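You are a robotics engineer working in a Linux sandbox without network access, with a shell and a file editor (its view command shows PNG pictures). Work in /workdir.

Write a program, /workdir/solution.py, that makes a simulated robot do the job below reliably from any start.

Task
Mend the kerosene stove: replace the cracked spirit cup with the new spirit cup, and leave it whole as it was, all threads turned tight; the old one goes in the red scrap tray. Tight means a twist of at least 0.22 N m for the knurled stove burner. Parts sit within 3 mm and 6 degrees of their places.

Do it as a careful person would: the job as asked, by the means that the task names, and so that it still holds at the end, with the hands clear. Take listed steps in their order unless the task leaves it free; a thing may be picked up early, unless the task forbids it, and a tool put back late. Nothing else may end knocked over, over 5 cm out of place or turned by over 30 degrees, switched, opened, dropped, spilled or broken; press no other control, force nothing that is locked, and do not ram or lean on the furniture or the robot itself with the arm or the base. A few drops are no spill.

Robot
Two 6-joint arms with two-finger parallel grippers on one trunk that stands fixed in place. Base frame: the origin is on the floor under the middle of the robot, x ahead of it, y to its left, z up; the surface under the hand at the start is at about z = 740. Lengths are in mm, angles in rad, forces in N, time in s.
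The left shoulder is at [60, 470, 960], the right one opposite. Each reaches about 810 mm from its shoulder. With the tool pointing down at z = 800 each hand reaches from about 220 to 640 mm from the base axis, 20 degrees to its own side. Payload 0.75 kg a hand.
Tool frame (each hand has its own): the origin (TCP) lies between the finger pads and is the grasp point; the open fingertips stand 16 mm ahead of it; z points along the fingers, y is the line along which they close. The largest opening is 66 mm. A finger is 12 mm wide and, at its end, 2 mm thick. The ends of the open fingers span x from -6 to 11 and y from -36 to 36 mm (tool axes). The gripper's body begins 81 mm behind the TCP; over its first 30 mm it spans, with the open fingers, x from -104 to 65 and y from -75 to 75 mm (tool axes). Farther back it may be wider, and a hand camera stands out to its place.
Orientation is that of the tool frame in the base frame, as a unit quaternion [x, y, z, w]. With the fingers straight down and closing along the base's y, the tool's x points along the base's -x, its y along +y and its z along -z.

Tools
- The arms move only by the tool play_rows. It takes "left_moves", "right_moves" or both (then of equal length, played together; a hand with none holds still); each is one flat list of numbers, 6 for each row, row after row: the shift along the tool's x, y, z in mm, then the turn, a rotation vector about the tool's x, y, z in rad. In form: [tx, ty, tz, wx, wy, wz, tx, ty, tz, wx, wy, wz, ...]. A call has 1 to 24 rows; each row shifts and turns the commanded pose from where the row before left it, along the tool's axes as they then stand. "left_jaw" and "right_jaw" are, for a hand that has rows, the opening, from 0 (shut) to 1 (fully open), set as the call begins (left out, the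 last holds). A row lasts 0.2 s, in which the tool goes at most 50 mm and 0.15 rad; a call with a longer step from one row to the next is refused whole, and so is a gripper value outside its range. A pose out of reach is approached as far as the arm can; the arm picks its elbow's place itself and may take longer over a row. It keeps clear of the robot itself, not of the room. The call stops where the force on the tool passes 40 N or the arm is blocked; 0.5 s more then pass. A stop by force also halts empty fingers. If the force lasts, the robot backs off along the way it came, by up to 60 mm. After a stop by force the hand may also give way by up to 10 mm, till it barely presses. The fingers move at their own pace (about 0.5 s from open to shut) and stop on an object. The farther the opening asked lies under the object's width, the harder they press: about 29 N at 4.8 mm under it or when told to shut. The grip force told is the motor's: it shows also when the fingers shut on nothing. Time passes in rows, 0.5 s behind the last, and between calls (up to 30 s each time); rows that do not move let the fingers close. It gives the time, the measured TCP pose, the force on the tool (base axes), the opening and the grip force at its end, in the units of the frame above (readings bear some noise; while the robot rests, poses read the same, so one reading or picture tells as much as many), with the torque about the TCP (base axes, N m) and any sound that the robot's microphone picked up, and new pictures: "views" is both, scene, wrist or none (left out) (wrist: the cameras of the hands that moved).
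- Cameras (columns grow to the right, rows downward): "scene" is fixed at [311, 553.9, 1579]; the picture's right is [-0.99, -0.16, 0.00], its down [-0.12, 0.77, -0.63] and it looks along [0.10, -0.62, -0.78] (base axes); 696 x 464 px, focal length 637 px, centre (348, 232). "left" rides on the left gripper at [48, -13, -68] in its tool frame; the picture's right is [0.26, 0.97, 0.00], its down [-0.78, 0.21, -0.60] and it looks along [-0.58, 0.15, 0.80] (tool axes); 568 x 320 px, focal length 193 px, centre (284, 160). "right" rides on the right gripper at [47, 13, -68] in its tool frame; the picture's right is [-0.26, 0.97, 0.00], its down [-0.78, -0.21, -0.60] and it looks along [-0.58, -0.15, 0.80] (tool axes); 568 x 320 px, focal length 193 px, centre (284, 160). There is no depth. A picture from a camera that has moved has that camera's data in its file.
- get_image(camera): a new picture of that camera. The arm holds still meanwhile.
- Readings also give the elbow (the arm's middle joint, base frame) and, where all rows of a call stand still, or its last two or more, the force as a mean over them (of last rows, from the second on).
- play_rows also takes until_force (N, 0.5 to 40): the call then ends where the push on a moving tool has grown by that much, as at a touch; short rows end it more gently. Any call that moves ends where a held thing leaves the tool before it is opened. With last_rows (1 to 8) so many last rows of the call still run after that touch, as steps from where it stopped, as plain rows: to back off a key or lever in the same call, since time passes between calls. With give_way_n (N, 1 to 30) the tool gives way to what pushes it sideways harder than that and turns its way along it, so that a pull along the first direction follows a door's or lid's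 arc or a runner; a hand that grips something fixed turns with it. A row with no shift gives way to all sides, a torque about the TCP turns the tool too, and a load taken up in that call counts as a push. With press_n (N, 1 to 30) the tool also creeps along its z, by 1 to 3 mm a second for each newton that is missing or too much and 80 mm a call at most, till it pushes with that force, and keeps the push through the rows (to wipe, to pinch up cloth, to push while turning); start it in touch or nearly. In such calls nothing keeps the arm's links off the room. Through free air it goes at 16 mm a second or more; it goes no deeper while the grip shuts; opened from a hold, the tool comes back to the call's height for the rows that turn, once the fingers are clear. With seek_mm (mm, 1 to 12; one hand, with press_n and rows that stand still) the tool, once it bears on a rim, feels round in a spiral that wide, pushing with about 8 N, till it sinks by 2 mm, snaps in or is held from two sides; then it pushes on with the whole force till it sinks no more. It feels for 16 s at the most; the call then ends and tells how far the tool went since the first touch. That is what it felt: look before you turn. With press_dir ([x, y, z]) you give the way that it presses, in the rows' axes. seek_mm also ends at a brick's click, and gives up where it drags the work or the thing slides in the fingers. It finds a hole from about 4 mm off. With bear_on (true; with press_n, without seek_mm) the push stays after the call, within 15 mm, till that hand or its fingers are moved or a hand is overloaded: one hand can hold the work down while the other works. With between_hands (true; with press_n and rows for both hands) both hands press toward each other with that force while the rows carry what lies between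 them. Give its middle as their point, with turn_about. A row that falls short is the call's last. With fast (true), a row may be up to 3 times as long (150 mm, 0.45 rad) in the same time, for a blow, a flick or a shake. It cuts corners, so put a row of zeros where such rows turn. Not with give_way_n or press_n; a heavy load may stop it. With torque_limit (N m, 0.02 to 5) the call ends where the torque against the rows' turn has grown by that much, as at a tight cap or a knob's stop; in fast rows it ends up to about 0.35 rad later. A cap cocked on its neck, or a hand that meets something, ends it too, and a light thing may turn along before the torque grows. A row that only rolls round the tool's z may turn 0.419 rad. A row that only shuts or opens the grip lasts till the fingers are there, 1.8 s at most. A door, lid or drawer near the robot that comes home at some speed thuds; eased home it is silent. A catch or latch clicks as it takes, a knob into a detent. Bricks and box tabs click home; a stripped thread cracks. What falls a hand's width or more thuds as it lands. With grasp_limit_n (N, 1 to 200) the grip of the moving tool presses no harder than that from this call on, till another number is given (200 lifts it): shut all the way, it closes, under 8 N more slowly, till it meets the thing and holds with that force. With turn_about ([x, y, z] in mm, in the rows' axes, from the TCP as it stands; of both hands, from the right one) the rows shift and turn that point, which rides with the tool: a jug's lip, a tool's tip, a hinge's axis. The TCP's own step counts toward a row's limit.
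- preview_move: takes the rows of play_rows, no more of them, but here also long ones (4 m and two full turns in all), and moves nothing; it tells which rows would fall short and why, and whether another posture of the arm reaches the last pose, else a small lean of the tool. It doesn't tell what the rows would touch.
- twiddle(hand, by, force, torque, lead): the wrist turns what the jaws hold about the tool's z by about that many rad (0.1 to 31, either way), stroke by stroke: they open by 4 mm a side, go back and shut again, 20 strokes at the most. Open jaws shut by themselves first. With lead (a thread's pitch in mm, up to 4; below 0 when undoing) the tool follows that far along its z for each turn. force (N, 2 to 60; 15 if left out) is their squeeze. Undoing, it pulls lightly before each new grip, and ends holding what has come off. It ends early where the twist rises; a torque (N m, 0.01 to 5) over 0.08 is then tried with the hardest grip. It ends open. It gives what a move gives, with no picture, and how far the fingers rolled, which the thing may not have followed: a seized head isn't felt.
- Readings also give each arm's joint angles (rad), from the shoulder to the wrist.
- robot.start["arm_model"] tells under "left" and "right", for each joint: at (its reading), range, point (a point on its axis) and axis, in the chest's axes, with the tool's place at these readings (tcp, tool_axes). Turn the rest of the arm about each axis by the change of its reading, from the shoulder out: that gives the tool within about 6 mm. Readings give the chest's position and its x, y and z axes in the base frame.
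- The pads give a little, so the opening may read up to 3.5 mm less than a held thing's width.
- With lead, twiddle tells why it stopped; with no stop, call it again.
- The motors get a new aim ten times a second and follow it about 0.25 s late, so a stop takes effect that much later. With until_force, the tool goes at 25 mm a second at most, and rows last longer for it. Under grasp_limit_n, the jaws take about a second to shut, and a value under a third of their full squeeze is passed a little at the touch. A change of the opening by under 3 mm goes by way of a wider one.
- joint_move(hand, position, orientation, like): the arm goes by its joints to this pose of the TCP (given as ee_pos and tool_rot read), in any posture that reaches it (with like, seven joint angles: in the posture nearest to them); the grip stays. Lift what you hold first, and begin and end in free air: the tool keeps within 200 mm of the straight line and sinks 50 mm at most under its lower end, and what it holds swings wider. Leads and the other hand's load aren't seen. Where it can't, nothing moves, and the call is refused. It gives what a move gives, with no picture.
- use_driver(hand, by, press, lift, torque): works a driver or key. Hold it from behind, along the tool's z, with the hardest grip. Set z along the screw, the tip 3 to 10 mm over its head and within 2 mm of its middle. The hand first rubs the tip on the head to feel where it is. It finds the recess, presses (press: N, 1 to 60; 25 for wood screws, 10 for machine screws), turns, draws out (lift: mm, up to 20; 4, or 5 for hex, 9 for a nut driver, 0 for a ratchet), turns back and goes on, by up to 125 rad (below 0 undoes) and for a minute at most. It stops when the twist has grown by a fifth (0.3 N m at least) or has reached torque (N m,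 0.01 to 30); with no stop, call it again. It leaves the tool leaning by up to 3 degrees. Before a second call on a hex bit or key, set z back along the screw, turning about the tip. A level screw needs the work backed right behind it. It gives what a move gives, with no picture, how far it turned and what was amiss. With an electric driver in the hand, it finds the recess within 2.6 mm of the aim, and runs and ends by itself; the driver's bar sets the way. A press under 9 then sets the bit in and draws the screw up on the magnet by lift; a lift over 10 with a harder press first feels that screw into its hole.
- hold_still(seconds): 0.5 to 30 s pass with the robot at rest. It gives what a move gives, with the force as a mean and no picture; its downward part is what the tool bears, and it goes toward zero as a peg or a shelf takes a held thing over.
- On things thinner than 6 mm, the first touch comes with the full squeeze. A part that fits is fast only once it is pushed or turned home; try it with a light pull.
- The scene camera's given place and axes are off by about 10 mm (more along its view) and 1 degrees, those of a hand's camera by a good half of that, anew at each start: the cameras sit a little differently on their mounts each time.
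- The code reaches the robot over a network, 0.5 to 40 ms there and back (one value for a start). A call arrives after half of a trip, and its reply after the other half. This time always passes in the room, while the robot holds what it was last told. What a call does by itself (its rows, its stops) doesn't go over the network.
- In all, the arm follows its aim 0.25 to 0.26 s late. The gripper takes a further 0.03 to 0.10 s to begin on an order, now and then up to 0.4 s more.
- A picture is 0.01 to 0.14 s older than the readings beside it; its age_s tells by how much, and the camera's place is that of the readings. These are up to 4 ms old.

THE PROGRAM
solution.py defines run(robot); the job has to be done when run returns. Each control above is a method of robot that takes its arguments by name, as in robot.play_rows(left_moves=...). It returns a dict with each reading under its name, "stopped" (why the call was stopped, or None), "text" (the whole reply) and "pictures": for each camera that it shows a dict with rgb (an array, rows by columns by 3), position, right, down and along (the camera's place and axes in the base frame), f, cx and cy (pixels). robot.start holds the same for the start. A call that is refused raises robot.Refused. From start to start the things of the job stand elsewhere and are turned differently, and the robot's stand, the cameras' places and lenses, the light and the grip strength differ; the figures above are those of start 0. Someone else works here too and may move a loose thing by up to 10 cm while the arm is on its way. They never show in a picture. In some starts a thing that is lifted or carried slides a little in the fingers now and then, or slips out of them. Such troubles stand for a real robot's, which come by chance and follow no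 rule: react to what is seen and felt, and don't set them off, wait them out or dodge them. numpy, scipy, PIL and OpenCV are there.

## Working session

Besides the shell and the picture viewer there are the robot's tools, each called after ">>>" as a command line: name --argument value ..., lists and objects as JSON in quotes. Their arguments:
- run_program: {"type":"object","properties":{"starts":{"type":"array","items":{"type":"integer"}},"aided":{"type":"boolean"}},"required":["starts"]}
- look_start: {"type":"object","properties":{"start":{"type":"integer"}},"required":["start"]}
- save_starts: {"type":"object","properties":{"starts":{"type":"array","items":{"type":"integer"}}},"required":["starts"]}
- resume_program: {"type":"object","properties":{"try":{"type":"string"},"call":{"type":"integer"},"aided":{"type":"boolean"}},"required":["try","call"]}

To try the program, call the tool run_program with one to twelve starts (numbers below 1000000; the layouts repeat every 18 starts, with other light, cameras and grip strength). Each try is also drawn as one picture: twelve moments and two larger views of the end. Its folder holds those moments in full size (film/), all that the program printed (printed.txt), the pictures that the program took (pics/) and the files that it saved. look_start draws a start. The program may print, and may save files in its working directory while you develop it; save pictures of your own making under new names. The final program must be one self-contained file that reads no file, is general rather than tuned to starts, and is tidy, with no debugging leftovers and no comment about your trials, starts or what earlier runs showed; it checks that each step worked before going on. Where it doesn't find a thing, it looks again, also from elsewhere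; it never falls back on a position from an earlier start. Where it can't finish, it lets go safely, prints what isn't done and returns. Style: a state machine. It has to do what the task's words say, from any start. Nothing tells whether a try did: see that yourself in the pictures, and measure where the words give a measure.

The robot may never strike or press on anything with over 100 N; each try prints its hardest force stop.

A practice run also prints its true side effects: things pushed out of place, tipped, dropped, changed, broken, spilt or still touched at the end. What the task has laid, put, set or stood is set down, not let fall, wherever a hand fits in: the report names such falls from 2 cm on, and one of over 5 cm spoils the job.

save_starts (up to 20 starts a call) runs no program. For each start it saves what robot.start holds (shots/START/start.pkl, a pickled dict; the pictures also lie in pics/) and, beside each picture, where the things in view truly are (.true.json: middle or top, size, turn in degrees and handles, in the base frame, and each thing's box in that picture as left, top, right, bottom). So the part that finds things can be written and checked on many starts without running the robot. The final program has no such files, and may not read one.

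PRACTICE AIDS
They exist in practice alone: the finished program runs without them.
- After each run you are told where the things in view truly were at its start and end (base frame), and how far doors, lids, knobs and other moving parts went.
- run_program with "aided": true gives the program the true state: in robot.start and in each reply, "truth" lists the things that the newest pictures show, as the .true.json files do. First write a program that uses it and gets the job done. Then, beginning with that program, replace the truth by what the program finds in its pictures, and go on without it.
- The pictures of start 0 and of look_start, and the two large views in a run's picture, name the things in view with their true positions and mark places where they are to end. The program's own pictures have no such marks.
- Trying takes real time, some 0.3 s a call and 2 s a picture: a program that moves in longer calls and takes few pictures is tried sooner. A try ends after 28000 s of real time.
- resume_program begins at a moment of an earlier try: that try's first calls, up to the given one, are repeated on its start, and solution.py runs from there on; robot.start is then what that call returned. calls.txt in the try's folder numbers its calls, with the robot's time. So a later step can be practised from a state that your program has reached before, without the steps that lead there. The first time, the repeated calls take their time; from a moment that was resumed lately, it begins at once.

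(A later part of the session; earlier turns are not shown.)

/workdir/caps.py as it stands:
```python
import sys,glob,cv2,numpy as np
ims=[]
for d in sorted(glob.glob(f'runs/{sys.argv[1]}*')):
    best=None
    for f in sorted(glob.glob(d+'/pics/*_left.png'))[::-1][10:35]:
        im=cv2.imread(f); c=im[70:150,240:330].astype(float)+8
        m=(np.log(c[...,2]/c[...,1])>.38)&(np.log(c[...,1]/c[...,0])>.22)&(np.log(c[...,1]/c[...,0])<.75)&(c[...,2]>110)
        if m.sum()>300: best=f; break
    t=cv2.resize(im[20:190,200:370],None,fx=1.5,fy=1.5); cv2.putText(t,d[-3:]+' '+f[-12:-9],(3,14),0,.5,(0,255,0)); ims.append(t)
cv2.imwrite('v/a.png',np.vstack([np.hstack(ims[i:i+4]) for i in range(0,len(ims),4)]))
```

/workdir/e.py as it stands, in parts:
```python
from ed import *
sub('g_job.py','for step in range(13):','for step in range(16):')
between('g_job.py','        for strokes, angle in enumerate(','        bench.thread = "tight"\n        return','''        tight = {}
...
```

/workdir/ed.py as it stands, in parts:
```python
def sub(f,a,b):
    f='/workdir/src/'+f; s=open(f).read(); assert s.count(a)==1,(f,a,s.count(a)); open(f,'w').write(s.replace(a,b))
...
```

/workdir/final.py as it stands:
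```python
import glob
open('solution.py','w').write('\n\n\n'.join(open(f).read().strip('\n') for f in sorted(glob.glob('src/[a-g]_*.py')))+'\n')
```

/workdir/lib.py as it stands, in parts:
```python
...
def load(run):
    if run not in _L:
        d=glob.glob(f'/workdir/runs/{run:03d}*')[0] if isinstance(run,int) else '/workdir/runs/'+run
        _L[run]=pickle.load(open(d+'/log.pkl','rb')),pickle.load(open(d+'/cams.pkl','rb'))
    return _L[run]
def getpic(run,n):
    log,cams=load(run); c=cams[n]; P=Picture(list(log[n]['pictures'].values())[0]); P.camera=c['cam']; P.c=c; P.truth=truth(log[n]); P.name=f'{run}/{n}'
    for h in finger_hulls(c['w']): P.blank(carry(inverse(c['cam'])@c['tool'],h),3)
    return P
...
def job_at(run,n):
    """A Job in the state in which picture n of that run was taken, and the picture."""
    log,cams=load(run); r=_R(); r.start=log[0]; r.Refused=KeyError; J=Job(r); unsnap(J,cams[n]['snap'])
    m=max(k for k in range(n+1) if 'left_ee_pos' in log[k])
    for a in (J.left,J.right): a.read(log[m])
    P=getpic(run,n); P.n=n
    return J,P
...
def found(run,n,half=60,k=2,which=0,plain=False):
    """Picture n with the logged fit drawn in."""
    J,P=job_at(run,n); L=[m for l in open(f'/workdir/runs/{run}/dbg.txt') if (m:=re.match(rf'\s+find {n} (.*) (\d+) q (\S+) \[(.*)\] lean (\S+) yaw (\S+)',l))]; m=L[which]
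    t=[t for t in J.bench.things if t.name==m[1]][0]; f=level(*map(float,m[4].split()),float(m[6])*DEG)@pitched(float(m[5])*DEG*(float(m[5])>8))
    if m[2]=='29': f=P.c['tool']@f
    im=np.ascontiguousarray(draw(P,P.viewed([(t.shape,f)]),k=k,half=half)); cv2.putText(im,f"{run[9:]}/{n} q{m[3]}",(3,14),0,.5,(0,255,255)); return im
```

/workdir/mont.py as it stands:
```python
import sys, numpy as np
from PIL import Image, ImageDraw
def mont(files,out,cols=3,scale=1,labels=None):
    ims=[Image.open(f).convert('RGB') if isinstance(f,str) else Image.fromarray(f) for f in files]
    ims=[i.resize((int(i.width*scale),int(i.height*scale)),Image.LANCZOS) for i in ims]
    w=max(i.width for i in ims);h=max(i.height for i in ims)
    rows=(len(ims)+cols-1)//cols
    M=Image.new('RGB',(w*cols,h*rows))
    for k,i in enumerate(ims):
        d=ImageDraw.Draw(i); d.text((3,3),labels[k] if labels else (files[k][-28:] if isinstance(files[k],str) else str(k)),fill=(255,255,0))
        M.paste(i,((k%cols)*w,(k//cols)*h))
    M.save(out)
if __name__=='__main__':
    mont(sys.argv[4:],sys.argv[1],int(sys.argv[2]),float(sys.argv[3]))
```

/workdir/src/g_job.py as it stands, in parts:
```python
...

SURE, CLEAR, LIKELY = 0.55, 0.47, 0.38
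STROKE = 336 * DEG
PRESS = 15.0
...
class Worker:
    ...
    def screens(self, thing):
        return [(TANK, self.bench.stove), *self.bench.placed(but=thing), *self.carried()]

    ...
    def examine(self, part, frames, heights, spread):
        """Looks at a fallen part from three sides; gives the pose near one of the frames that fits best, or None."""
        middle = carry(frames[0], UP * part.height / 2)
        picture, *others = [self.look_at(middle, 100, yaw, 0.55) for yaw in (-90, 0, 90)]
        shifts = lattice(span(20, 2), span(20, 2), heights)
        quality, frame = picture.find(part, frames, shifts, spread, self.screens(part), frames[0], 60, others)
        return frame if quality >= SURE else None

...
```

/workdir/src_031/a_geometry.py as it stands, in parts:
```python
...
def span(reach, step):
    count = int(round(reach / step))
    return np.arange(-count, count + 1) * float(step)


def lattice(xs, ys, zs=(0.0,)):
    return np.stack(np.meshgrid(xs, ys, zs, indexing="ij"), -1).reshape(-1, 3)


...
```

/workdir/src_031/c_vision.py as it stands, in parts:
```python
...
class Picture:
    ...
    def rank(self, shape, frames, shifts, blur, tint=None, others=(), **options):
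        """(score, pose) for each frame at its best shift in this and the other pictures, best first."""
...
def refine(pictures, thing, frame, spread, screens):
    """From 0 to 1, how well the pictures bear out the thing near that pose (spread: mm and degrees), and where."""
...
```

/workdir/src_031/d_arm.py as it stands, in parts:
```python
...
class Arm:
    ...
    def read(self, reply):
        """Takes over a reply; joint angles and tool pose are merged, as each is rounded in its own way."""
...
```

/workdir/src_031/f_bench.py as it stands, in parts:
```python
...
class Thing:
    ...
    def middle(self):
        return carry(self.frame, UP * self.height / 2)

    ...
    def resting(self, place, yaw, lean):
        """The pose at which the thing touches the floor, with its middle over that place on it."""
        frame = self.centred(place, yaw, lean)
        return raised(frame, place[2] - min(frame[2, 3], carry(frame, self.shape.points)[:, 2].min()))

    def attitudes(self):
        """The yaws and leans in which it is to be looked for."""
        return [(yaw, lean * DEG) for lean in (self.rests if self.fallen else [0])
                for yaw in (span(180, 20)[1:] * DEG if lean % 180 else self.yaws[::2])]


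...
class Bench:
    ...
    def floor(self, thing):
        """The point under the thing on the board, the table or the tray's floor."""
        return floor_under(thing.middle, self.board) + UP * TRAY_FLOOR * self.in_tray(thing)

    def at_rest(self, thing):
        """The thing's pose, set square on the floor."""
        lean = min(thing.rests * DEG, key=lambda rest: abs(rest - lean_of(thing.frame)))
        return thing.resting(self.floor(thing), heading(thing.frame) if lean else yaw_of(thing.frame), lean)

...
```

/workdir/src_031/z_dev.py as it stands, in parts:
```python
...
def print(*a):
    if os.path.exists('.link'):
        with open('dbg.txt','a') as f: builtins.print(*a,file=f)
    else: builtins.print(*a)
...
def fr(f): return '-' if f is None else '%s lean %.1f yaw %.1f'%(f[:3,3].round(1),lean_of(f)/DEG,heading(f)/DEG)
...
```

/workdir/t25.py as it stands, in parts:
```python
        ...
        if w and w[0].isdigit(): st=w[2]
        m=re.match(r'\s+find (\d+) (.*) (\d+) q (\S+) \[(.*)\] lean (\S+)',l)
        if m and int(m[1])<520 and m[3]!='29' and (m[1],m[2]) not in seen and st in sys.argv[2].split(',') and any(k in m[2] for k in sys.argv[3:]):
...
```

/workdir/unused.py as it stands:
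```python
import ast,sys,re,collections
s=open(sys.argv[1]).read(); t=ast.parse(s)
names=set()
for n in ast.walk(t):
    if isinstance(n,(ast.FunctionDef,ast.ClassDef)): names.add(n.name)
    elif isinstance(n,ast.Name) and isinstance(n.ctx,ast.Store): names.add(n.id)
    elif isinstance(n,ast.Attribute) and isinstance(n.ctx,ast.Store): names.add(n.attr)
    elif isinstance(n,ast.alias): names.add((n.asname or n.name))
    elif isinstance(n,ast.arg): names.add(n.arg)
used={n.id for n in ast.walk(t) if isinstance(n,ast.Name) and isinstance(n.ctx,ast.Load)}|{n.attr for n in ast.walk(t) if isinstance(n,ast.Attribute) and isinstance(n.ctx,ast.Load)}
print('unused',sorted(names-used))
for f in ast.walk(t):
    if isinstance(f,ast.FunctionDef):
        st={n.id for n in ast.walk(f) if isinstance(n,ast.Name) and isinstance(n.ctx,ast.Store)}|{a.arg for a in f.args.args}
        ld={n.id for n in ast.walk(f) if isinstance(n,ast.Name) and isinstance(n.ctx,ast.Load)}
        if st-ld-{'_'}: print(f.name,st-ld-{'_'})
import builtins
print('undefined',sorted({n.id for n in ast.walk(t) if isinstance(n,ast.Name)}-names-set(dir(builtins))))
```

View /workdir/runs/035_start325/film.png

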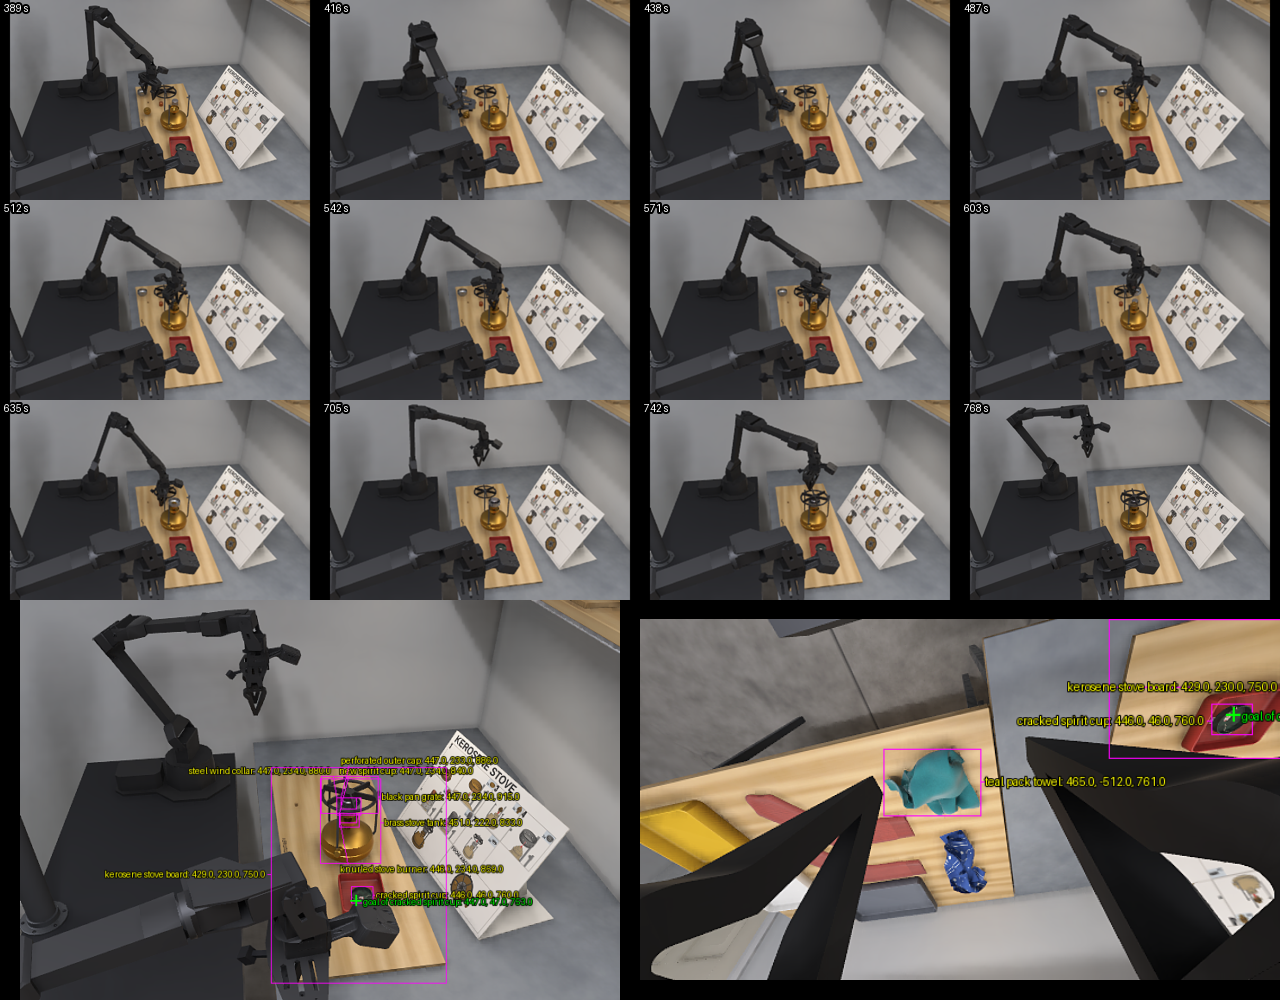

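```bash
cd /workdir && ls runs | tr '\n' ' '; echo; cat > t26.py <<'E'
from lib import *
import sys
for d in sorted(glob.glob('runs/0[23]*')):
    if not os.path.exists(d+'/cams.pkl'): continue
    f=d+'/dbg.txt' if os.path.exists(d+'/dbg.txt') else d+'/printed.txt'
    cams=pickle.load(open(d+'/cams.pkl','rb')); ns=sorted(cams); txt=open(f).read()
    used=set(int(x) for x in re.findall(r'(?:find|learn) (\d+) ',txt))
    for m in re.finditer(r'find (\d+) (.*)',txt):
        n=int(m[1])
        if n in ns:
            i=ns.index(n)
            if len(ns)>i+2 and ns[i+1] not in used and ns[i+2] not in used: print(d[5:],m[0])
E
python3 t26.py
```

```text
002_start0 003_start0 003_start1 003_start2 003_start8 004_start0 004_start1 004_start2 005_start0 005_start2 006_start0 007_start0 008_start0 009_start0 010_start0 011_start0 012_start0 013_start0 014_start0 015_start0 016_start0 017_start0 018_start0 019_start1 020_start12 020_start2 021_start0 021_start11 021_start12 021_start14 021_start15 021_start17 021_start3 021_start4 021_start5 021_start6 021_start7 021_start9 022_start10 022_start11 022_start8 023_start10 023_start13 023_start16 023_start19 023_start20 023_start23 023_start3 023_start6 023_start7 023_start8 024_start10 024_start13 024_start14 024_start16 024_start19 024_start20 024_start23 024_start3 024_start6 024_start7 025_start100 025_start101 025_start102 025_start103 025_start104 025_start105 025_start106 025_start107 025_start108 025_start109 025_start110 025_start111 026_start110 026_start112 026_start113 026_start114 026_start115 026_start116 026_start117 026_start118 026_start119 026_start120 026_start121 026_start122 027_start201 027_start202 027_start203 027_start204 027_start205 027_start206 027_start207 027_start208 027_start209 027_start210 028_start300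 028_start301 028_start302 028_start303 028_start304 028_start305 028_start306 028_start307 028_start308 028_start309 028_start310 028_start311 029_start300 029_start301 029_start303 029_start305 029_start306 029_start311 030_start303 031_start312 031_start313 031_start314 031_start315 031_start316 031_start317 031_start318 031_start319 031_start320 031_start321 031_start322 031_start323 032_start324 032_start325 032_start326 032_start327 032_start328 032_start329 032_start330 032_start331 032_start332 032_start333 032_start334 032_start335 033_start325 034_start325 035_start325 
025_start101 find 143 burner 119 q 0.72 [403.8 121.6 840.9] lean 0.5 yaw -0.2
025_start102 find 46 outer cap 119 q 0.84 [399.1  23.3 870.6] lean 0.5 yaw -0.7
025_start105 find 273 new cup 20 q 0.81 [325.4 133.7 750.9] lean 2.0 yaw 0.1
025_start110 find 523 outer cap 119 q 0.34 [454.5  71.9 909.5] lean 102.6 yaw -120.9
025_start110 find 534 outer cap 20 q 0.30 [519.7 200.8 764.7] lean 91.8 yaw 121.0
025_start110 find 546 outer cap 20 q 0.29 [537.  110.8 766.7] lean 92.0 yaw -96.4
025_start110 find 557 outer cap 20 q 0.30 [312.7  96.4 769.5] lean 90.7 yaw 38.9
025_start110 find 568 outer cap 20 q 0.33 [201.5 197.1 758. ] lean 89.2 yaw -0.9
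025_start110 find 578 outer cap 20 q 0.28 [259.2  44.7 741. ] lean 2.0 yaw -0.1
025_start110 find 588 outer cap 20 q 0.31 [389.8 403.3 767. ] lean 90.6 yaw 40.5
025_start110 find 598 outer cap 20 q 0.38 [429.3   9.8 769.2] lean 88.8 yaw 14.9
025_start110 find 611 outer cap 20 q 0.35 [ 504.2 -274.1  767.4] lean 89.3 yaw 142.6
025_start110 find 623 outer cap 20 q 0.37 [442.7 205.4 765.5] lean 89.3 yaw -179.1
025_start110 find 643 outer cap 119 q 0.23 [411.6  60.8 901.4] lean 92.5 yaw -61.6
025_start110 find 654 outer cap 20 q 0.36 [364.4 -46.3 766.2] lean 88.0 yaw 60.6
025_start110 find 665 outer cap 20 q 0.36 [373.5 -21.5 747.9] lean 2.6 yaw -0.1
025_start110 find 676 outer cap 20 q 0.40 [436.7 -11.3 767.1] lean 90.7 yaw 177.8
025_start110 find 687 outer cap 20 q 0.31 [198.  185.8 758.1] lean 90.3 yaw -1.1
025_start110 find 697 outer cap 20 q 0.36 [367.7 125.  766.9] lean 87.9 yaw -40.5
025_start110 find 708 outer cap 20 q 0.32 [ 204.3 -130.1  757.1] lean 88.4 yaw 94.1
025_start110 find 718 outer cap 20 q 0.43 [373.8 -21.1 748.4] lean 5.1 yaw 0.1
025_start110 find 729 outer cap 20 q 0.41 [231.7 368.5 756.3] lean 89.6 yaw 179.2
025_start110 find 739 outer cap 20 q 0.30 [244.8 282.3 766.9] lean 90.3 yaw -1.1
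025_start110 find 752 outer cap 119 q 0.29 [417.9  40.5 889.2] lean 79.3 yaw 136.9
025_start110 find 763 outer cap 20 q 0.29 [264.2 189.9 753.7] lean 88.7 yaw -177.4
025_start110 find 773 outer cap 20 q 0.35 [373.3 -21.4 749.2] lean 3.0 yaw 0.1
025_start110 find 785 outer cap 20 q 0.41 [435.5 -11.1 767.5] lean 90.0 yaw 178.3
025_start110 find 796 outer cap 20 q 0.28 [219.5 193.9 757.9] lean 86.6 yaw 1.8
025_start110 find 806 outer cap 20 q 0.34 [350.   82.  765.6] lean 95.3 yaw -26.0
025_start110 find 820 outer cap 20 q 0.30 [250.4 -84.9 757.6] lean 93.6 yaw 176.7
025_start110 find 831 outer cap 20 q 0.34 [231.2  -6.  756.1] lean 91.7 yaw 2.5
025_start110 find 841 outer cap 20 q 0.32 [255.2 407.8 758.9] lean 91.5 yaw -179.5
025_start110 find 852 outer cap 20 q 0.37 [402.9 396.1 766.6] lean 83.8 yaw 58.7
025_start110 find 865 outer cap 119 q 0.33 [421.2  45.3 906.6] lean 63.1 yaw -8.1
025_start110 find 876 outer cap 20 q 0.36 [373.9 -21.2 747.4] lean 1.6 yaw -0.0
025_start110 find 888 outer cap 20 q 0.34 [373.9 -20.9 748.2] lean 2.8 yaw -0.1
025_start110 find 900 outer cap 20 q 0.30 [268.6  -4.3 758.8] lean 93.2 yaw 159.7
025_start110 find 912 outer cap 20 q 0.27 [206.1 124.7 757.6] lean 90.2 yaw 115.5
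025_start110 find 922 outer cap 20 q 0.44 [368.  125.2 768.2] lean 91.4 yaw -37.3
025_start110 find 934 outer cap 20 q 0.32 [ 194.7 -109.2  757.3] lean 88.9 yaw 1.2
025_start110 find 946 outer cap 20 q 0.30 [294.9 -35.1 757.5] lean 90.8 yaw -160.1
025_start110 find 957 outer cap 20 q 0.38 [201.2 400.9 760. ] lean 91.1 yaw -0.3
025_start110 find 967 outer cap 20 q 0.33 [175.4 423.6 758.4] lean 89.9 yaw 0.8
025_start110 find 980 outer cap 119 q 0.24 [401.1  57.7 880.6] lean 67.1 yaw -106.9
025_start110 find 992 outer cap 20 q 0.32 [420.5   2.1 767.1] lean 90.8 yaw -97.3
025_start110 find 1004 outer cap 20 q 0.35 [262.9  39.4 753.5] lean 86.7 yaw 178.6
025_start110 find 1014 outer cap 20 q 0.39 [380.5   1.7 765.5] lean 91.9 yaw 84.0
025_start110 find 1025 outer cap 20 q 0.30 [195.8 166.7 759.1] lean 90.8 yaw 20.1
025_start110 find 1035 outer cap 20 q 0.29 [315.2 -18.8 766.6] lean 92.2 yaw 2.5
025_start110 find 1047 outer cap 20 q 0.34 [ 216.1 -108.6  759.5] lean 86.4 yaw 1.3
025_start110 find 1058 outer cap 20 q 0.31 [196.5 389.  757.1] lean 87.7 yaw -20.1
025_start110 find 1068 outer cap 20 q 0.33 [276.1 453.6 757.1] lean 90.3 yaw -0.3
025_start110 find 1078 outer cap 20 q 0.33 [185.9 401.9 757.1] lean 86.0 yaw -118.1
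025_start110 find 1091 outer cap 119 q 0.22 [391.8  60.3 879.3] lean 66.1 yaw -74.7
025_start110 find 1102 outer cap 20 q 0.47 [432.9  -5.1 768.2] lean 92.5 yaw -161.7
025_start110 find 1113 outer cap 20 q 0.36 [262.9  38.2 754.3] lean 86.0 yaw 179.0
025_start110 find 1123 outer cap 20 q 0.53 [419.1 -41.4 780.7] lean 175.5 yaw -0.3
025_start110 find 1135 outer cap 20 q 0.27 [198.1 188.  756.2] lean 86.6 yaw 0.8
025_start110 find 1145 outer cap 20 q 0.42 [368.8 124.  766.7] lean 88.9 yaw -40.2
025_start110 find 1156 outer cap 20 q 0.31 [250.5 -79.9 758. ] lean 92.6 yaw 179.1
025_start110 find 1168 outer cap 20 q 0.31 [239.  -20.5 759. ] lean 92.9 yaw -17.6
025_start110 find 1178 outer cap 20 q 0.40 [195.1 408.7 756.7] lean 88.8 yaw -0.3
025_start110 find 1189 outer cap 20 q 0.28 [187.6 348.1 756. ] lean 86.9 yaw 0.8
025_start110 find 1202 outer cap 119 q 0.29 [423.8  48.1 898.4] lean 63.3 yaw -17.8
025_start110 find 1214 outer cap 20 q 0.61 [420.3 -42.1 780.2] lean 177.8 yaw 0.1
025_start110 find 1240 outer cap 20 q 0.11 [524.3  38.9 767. ] lean 89.7 yaw -136.6
025_start110 find 1252 outer cap 20 q 0.27 [ 229.1 -233.2  757.8] lean 94.1 yaw 0.1
025_start110 find 1262 outer cap 20 q 0.31 [401.7 -21.3 767. ] lean 86.6 yaw -178.9
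025_start110 find 1274 outer cap 20 q 0.27 [ 216.9 -221.   757.3] lean 85.5 yaw -0.3
025_start110 find 1284 outer cap 20 q 0.32 [ 576.  -178.7  757.7] lean 90.3 yaw -11.9
025_start110 find 1295 outer cap 20 q 0.20 [249.4  14.8 758.2] lean 89.6 yaw -170.1
025_start110 find 1306 outer cap 20 q 0.36 [365.5 -14.2 767.1] lean 90.6 yaw 1.6
025_start110 find 1317 outer cap 20 q 0.24 [229.8  18.1 755.3] lean 97.9 yaw -1.1
025_start110 find 1327 outer cap 20 q 0.17 [551.3 174.9 766.8] lean 89.5 yaw -3.7
025_start110 find 1343 outer cap 119 q 0.25 [404.1  35.7 900. ] lean 67.3 yaw 96.8
025_start110 find 1353 outer cap 20 q 0.25 [262.6 183.2 755.9] lean 88.3 yaw 165.4
025_start110 find 1363 outer cap 20 q 0.60 [441.4 -34.5 779.4] lean 176.8 yaw 0.1
025_start110 find 1407 outer cap 20 q 0.59 [331.5  -9.2 782.5] lean 177.6 yaw -0.1
026_start118 find 168 burner 119 q 0.80 [395.1 128.2 840.5] lean 0.3 yaw -0.4
026_start118 find 390 wind collar 20 q 0.85 [260.7 430.5 749.7] lean 0.3 yaw 0.1
027_start201 find 241 burner 56 q 0.78 [337.2 311.1 750.4] lean 0.3 yaw 0.0
027_start201 find 450 grate 7 q 0.81 [445.3 479.3 748.6] lean 0.3 yaw -0.2
027_start202 find 240 burner 56 q 0.84 [287.3 259.  750.6] lean 0.2 yaw 0.1
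027_start202 find 348 wind collar 20 q 0.89 [270.2 424.  750.5] lean 0.4 yaw 0.2
027_start202 find 469 grate 7 q 0.83 [399.7 410.7 749.8] lean 0.5 yaw 0.1
027_start203 find 43 grate 5 q 0.83 [391.3 229.1 907.1] lean 0.1 yaw -0.4
027_start203 find 252 new cup 20 q 0.83 [270.5   1.5 751.9] lean 1.9 yaw 0.1
027_start203 find 274 new cup 20 q 0.81 [265.9  -7.5 752.2] lean 2.3 yaw 0.1
027_start203 find 436 wind collar 20 q 0.88 [249.8 529.3 749.2] lean 0.2 yaw 0.1
027_start204 find 253 cracked cup 20 q 0.72 [318.   66.1 750. ] lean 0.2 yaw 0.1
027_start204 find 311 new cup 20 q 0.91 [327.1   5.  750.1] lean 2.0 yaw 0.0
027_start204 find 377 burner 56 q 0.84 [343.6 218.9 749.3] lean 0.2 yaw 0.0
027_start204 find 520 wind collar 20 q 0.90 [312.5 384.6 749.1] lean 0.7 yaw 0.2
027_start205 find 296 burner 56 q 0.81 [338.3 250.6 750.3] lean 0.4 yaw 0.0
027_start206 find 77 inner cap 119 q 0.74 [453.4 221.4 875.2] lean 1.0 yaw -1.2
027_start206 find 125 wind collar 119 q 0.84 [451.9 221.1 868.7] lean 0.4 yaw -1.2
027_start206 find 287 burner 56 q 0.71 [345.7 361.2 750.8] lean 0.8 yaw 0.0
027_start206 find 458 outer cap 20 q 0.90 [480.6 372.1 750.1] lean 0.5 yaw 0.1
027_start206 find 494 outer cap 20 q 0.71 [480.1 371.5 750.2] lean 0.4 yaw 0.1
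027_start207 find 101 wind collar 119 q 0.88 [456.2 121.2 868.4] lean 0.4 yaw -0.6
027_start207 find 325 burner 56 q 0.78 [348.6 253.6 750.2] lean 0.5 yaw 0.0
027_start207 find 452 inner cap 20 q 0.93 [410.7 289.6 749.7] lean 0.4 yaw 0.0
027_start208 find 109 wind collar 119 q 0.90 [395.6 127.8 868.8] lean 0.3 yaw 0.0
027_start208 find 253 cracked cup 20 q 0.76 [251.9  56.7 750.5] lean 0.8 yaw 0.0
027_start208 find 275 cracked cup 20 q 0.78 [346.6  26.8 749.2] lean 2.1 yaw 0.1
027_start208 find 375 burner 56 q 0.82 [285.5 256.  750.5] lean 0.7 yaw 0.0
027_start208 find 505 inner cap 20 q 0.93 [348.5 299.  750.4] lean 0.3 yaw 0.0
027_start208 find 569 outer cap 20 q 0.88 [423.6 276.1 749.4] lean 0.4 yaw 0.1
027_start208 find 637 cracked cup 20 q 0.89 [436.  -63.5 752.5] lean 1.0 yaw 0.1
027_start209 find 262 burner 56 q 0.85 [328.2 310.3 750.7] lean 0.9 yaw 0.1
027_start210 find 197 cracked cup 119 q 0.67 [396.8  24.7 833.4] lean 3.7 yaw -0.7
027_start210 find 343 burner 56 q 0.78 [289.5 154.4 750.7] lean 0.3 yaw 0.1
027_start210 find 462 wind collar 20 q 0.22 [159.7 286.4 767.6] lean 92.1 yaw -1.8
027_start210 find 472 wind collar 20 q 0.25 [213.9 209.7 766.3] lean 87.7 yaw 1.1
027_start210 find 485 wind collar 20 q 0.27 [206.3  41.9 778.3] lean 89.2 yaw -2.0
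027_start210 find 495 wind collar 20 q 0.83 [264.1 333.6 750. ] lean 0.4 yaw 0.1
027_start210 find 549 inner cap 20 q 0.92 [350.7 194.4 749.9] lean 0.7 yaw 0.0
027_start210 find 637 grate 7 q 0.78 [396.7 323.5 748.9] lean 0.1 yaw -0.4
029_start305 find 416 outer cap 20 q 0.94 [485.9 296.7 750.1] lean 0.6 yaw 0.1
029_start306 find 205 cracked cup 119 q 0.69 [410.8 133.  833.2] lean 5.7 yaw 0.4
029_start306 find 429 wind collar 20 q 0.86 [275.2 408.3 750.3] lean 0.4 yaw 0.1
030_start303 find 188 cracked cup 20 q 0.85 [532.8 178.2 749.8] lean 0.7 yaw 0.1
030_start303 find 210 cracked cup 20 q 0.86 [565.4 197.7 749.3] lean 2.8 yaw -0.0
034_start325 find 251 burner 56 q 0.35 [320.5 314.3 785. ] lean 133.1 yaw -85.0
034_start325 find 261 burner 56 q 0.38 [320.5 314.3 784.8] lean 132.1 yaw -84.4
034_start325 find 276 burner 56 q 0.39 [319.  313.2 785.4] lean 135.3 yaw -78.3
034_start325 find 286 burner 56 q 0.36 [303.  301.7 783. ] lean 131.0 yaw -18.2
034_start325 find 296 burner 56 q 0.36 [458.4 275.1 785.4] lean 127.9 yaw 75.8
034_start325 find 309 burner 56 q 0.33 [451.3 204.6 785.1] lean 127.0 yaw -94.1
034_start325 find 323 burner 56 q 0.34 [322.6 295.4 792.3] lean 177.9 yaw 0.1
035_start325 find 251 burner 57 q 0.60 [330.9 322.8 769.4] lean 90.8 yaw -110.1
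```

```bash
cd /workdir && cat > t27.py <<'E'
from lib import *
import time
run='034_start325'; log,cams=load(run); ns=sorted(cams)
for n0 in (251,261,276,286,296,309,323):
    i=ns.index(n0); J,P=job_at(run,n0); Ps=[getpic(run,n) for n in ns[i:i+3]]; b=J.bench.burner; sc=J.screens(b)
    frames=[J.bench.at_rest(b)]+[b.resting(J.bench.floor(b),*a) for a in b.attitudes()]
    t=time.time()
    hits=Ps[0].rank(b.shape,frames,lattice(span(20,2),span(20,2)),2,others=Ps[1:],paint=b.paint,least=.5)
    R=sorted([refine(Ps,b,h,(3,3,1,2,2,10),sc) for s,h in hits],key=lambda e:-e[0])
    print(n0,'%.0fs'%(time.time()-t),b.middle.round())
    for q,g in R[:5]: print('   %.2f'%q,fr(g),[round(refine([p],b,g,(1,1,1,1,1,1),sc)[0],2) for p in Ps])
E
python3 t27.py
```

```text
251 7s [321. 297. 770.]
   0.60 [330.8 322.8 769.5] lean 91.2 yaw -109.9 [np.float64(0.66), np.float64(0.54), np.float64(0.62)]
   0.59 [330.4 322.8 769.5] lean 91.3 yaw -108.9 [np.float64(0.66), np.float64(0.54), np.float64(0.62)]
   0.35 [320.5 314.3 785. ] lean 133.1 yaw -85.0 [np.float64(0.43), np.float64(0.45), np.float64(0.28)]
   0.34 [323.9 317.2 785. ] lean 129.1 yaw -95.7 [np.float64(0.39), np.float64(0.38), np.float64(0.27)]
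   0.34 [322.6 294.2 793.1] lean 176.0 yaw -0.0 [np.float64(0.25), np.float64(0.28), np.float64(0.49)]
261 7s [323. 301. 770.]
   0.59 [330.5 322.9 769.5] lean 91.0 yaw -108.7 [np.float64(0.68), np.float64(0.51), np.float64(0.61)]
   0.56 [331.1 322.7 769.8] lean 91.6 yaw -110.5 [np.float64(0.67), np.float64(0.5), np.float64(0.61)]
   0.38 [320.5 314.3 784.8] lean 132.1 yaw -84.4 [np.float64(0.48), np.float64(0.4), np.float64(0.3)]
   0.35 [319.6 287.1 782.9] lean 127.6 yaw 76.3 [np.float64(0.4), np.float64(0.28), np.float64(0.35)]
   0.34 [324.9 317.9 783.9] lean 128.5 yaw -97.0 [np.float64(0.48), np.float64(0.39), np.float64(0.29)]
276 7s [322. 300. 768.]
   0.61 [330.9 322.7 769.4] lean 91.1 yaw -109.6 [np.float64(0.69), np.float64(0.58), np.float64(0.59)]
   0.61 [330.8 322.7 769.4] lean 91.0 yaw -109.4 [np.float64(0.69), np.float64(0.56), np.float64(0.6)]
   0.59 [331.  322.7 769.3] lean 90.9 yaw -110.2 [np.float64(0.69), np.float64(0.55), np.float64(0.58)]
   0.39 [319.  313.2 785.4] lean 135.3 yaw -78.3 [np.float64(0.37), np.float64(0.47), np.float64(0.33)]
   0.33 [322.4 294.6 793.2] lean 177.3 yaw -0.2 [np.float64(0.24), np.float64(0.39), np.float64(0.53)]
286 7s [322. 297. 770.]
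   0.61 [330.8 322.7 769.5] lean 90.9 yaw -110.1 [np.float64(0.68), np.float64(0.54), np.float64(0.66)]
   0.59 [330.7 322.7 769.5] lean 91.1 yaw -109.6 [np.float64(0.67), np.float64(0.55), np.float64(0.66)]
   0.36 [303.  301.7 783. ] lean 131.0 yaw -18.2 [np.float64(0.33), np.float64(0.36), np.float64(0.38)]
   0.35 [324.  317.8 784.2] lean 127.7 yaw -95.3 [np.float64(0.37), np.float64(0.42), np.float64(0.32)]
   0.35 [320.4 314.3 784.8] lean 133.6 yaw -83.9 [np.float64(0.48), np.float64(0.45), np.float64(0.31)]
296 6s [452. 300. 767.]
   0.36 [458.4 275.1 785.4] lean 127.9 yaw 75.8 [np.float64(0.38), 0.0, 0.0]
   0.35 [461.9 274.1 786.9] lean 126.8 yaw 100.2 [np.float64(0.4), 0.0, 0.0]
   0.32 [462.6 271.9 767.7] lean 90.1 yaw 114.6 [np.float64(0.23), 0.0, 0.0]
   0.31 [451.6 265.  767.2] lean 92.1 yaw 96.1 [np.float64(0.25), 0.0, 0.0]
   0.31 [455.3 264.8 766.7] lean 93.4 yaw 87.0 [np.float64(0.35), 0.0, 0.0]
309 6s [440. 174. 770.]
   0.33 [451.3 204.6 785.1] lean 127.0 yaw -94.1 [0.0, np.float64(0.33), np.float64(0.63)]
   0.27 [442.4 209.  767.7] lean 94.1 yaw -143.5 [0.0, np.float64(0.26), np.float64(0.42)]
   0.21 [442.4 205.7 784.9] lean 129.2 yaw -59.4 [0.0, np.float64(0.29), np.float64(0.39)]
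   0.20 [442.6 205.1 766. ] lean 94.2 yaw -158.8 [0.0, np.float64(0.24), np.float64(0.29)]
   0.20 [438.1 208.1 784.3] lean 132.2 yaw -132.4 [0.0, np.float64(0.31), np.float64(0.31)]
323 7s [334. 295. 770.]
   0.60 [330.5 322.9 769.3] lean 90.9 yaw -109.0 [np.float64(0.67), np.float64(0.54), np.float64(0.62)]
   0.59 [330.9 322.8 769.3] lean 90.8 yaw -109.9 [np.float64(0.69), np.float64(0.53), np.float64(0.62)]
   0.34 [322.6 295.4 792.3] lean 177.9 yaw 0.1 [np.float64(0.48), np.float64(0.35), np.float64(0.45)]
   0.33 [324.2 316.6 785.2] lean 129.3 yaw -97.4 [np.float64(0.45), np.float64(0.41), np.float64(0.24)]
   0.33 [301.5 296.  783.1] lean 130.4 yaw -1.1 [np.float64(0.37), np.float64(0.29), np.float64(0.36)]
```

```bash
cd /workdir && python3 - <<'E'
from ed import *
sub('g_job.py',"SURE, CLEAR, LIKELY = 0.55, 0.47, 0.38\n","""# The share of a thing's edges that has to match: at an unexpected place, over three views, where expected, from afar.
SURE, AGREED, CLEAR, LIKELY = 0.55, 0.5, 0.47, 0.38
""")
sub('g_job.py',"return frame if quality >= SURE else None","return frame if quality >= AGREED else None")
E
python3 final.py && awk 'length>120' solution.py; python3 unused.py solution.py; diff solution.py solution_031.py; python3 -c "import solution"; python3 caps.py 032
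```

```text
unused ['_', 'run']
undefined ['trouble']
1287,1288c1287
< # The share of a thing's edges that has to match: at an unexpected place, over three views, where expected, from afar.
< SURE, AGREED, CLEAR, LIKELY = 0.55, 0.5, 0.47, 0.38
---
> SURE, CLEAR, LIKELY = 0.55, 0.47, 0.38
1405,1406c1404,1405
<         quality, frame = picture.find(part, frames, shifts, spread, self.screens(part), frames[0], 60, others)
<         return frame if quality >= AGREED else None
---
>         quality, frame = picture.find(part, frames, shifts, spread, self.screens(part), frames[0], 16, others)
>         return frame if quality >= SURE else None
1419,1420c1418,1420
<                 frames = [thing.resting(self.bench.floor(thing), *attitude) for attitude in thing.attitudes()]
<                 thing.frame = self.examine(thing, [self.bench.at_rest(thing), *frames], [0], (3, 3, 1, 2, 2, 10))
---
>                 floor = self.bench.floor(thing)
>                 frames = [thing.resting(floor, *attitude) for attitude in thing.attitudes()]
>                 thing.frame = self.examine(thing, frames, [0], (3, 3, 1, 2, 2, 10))
```

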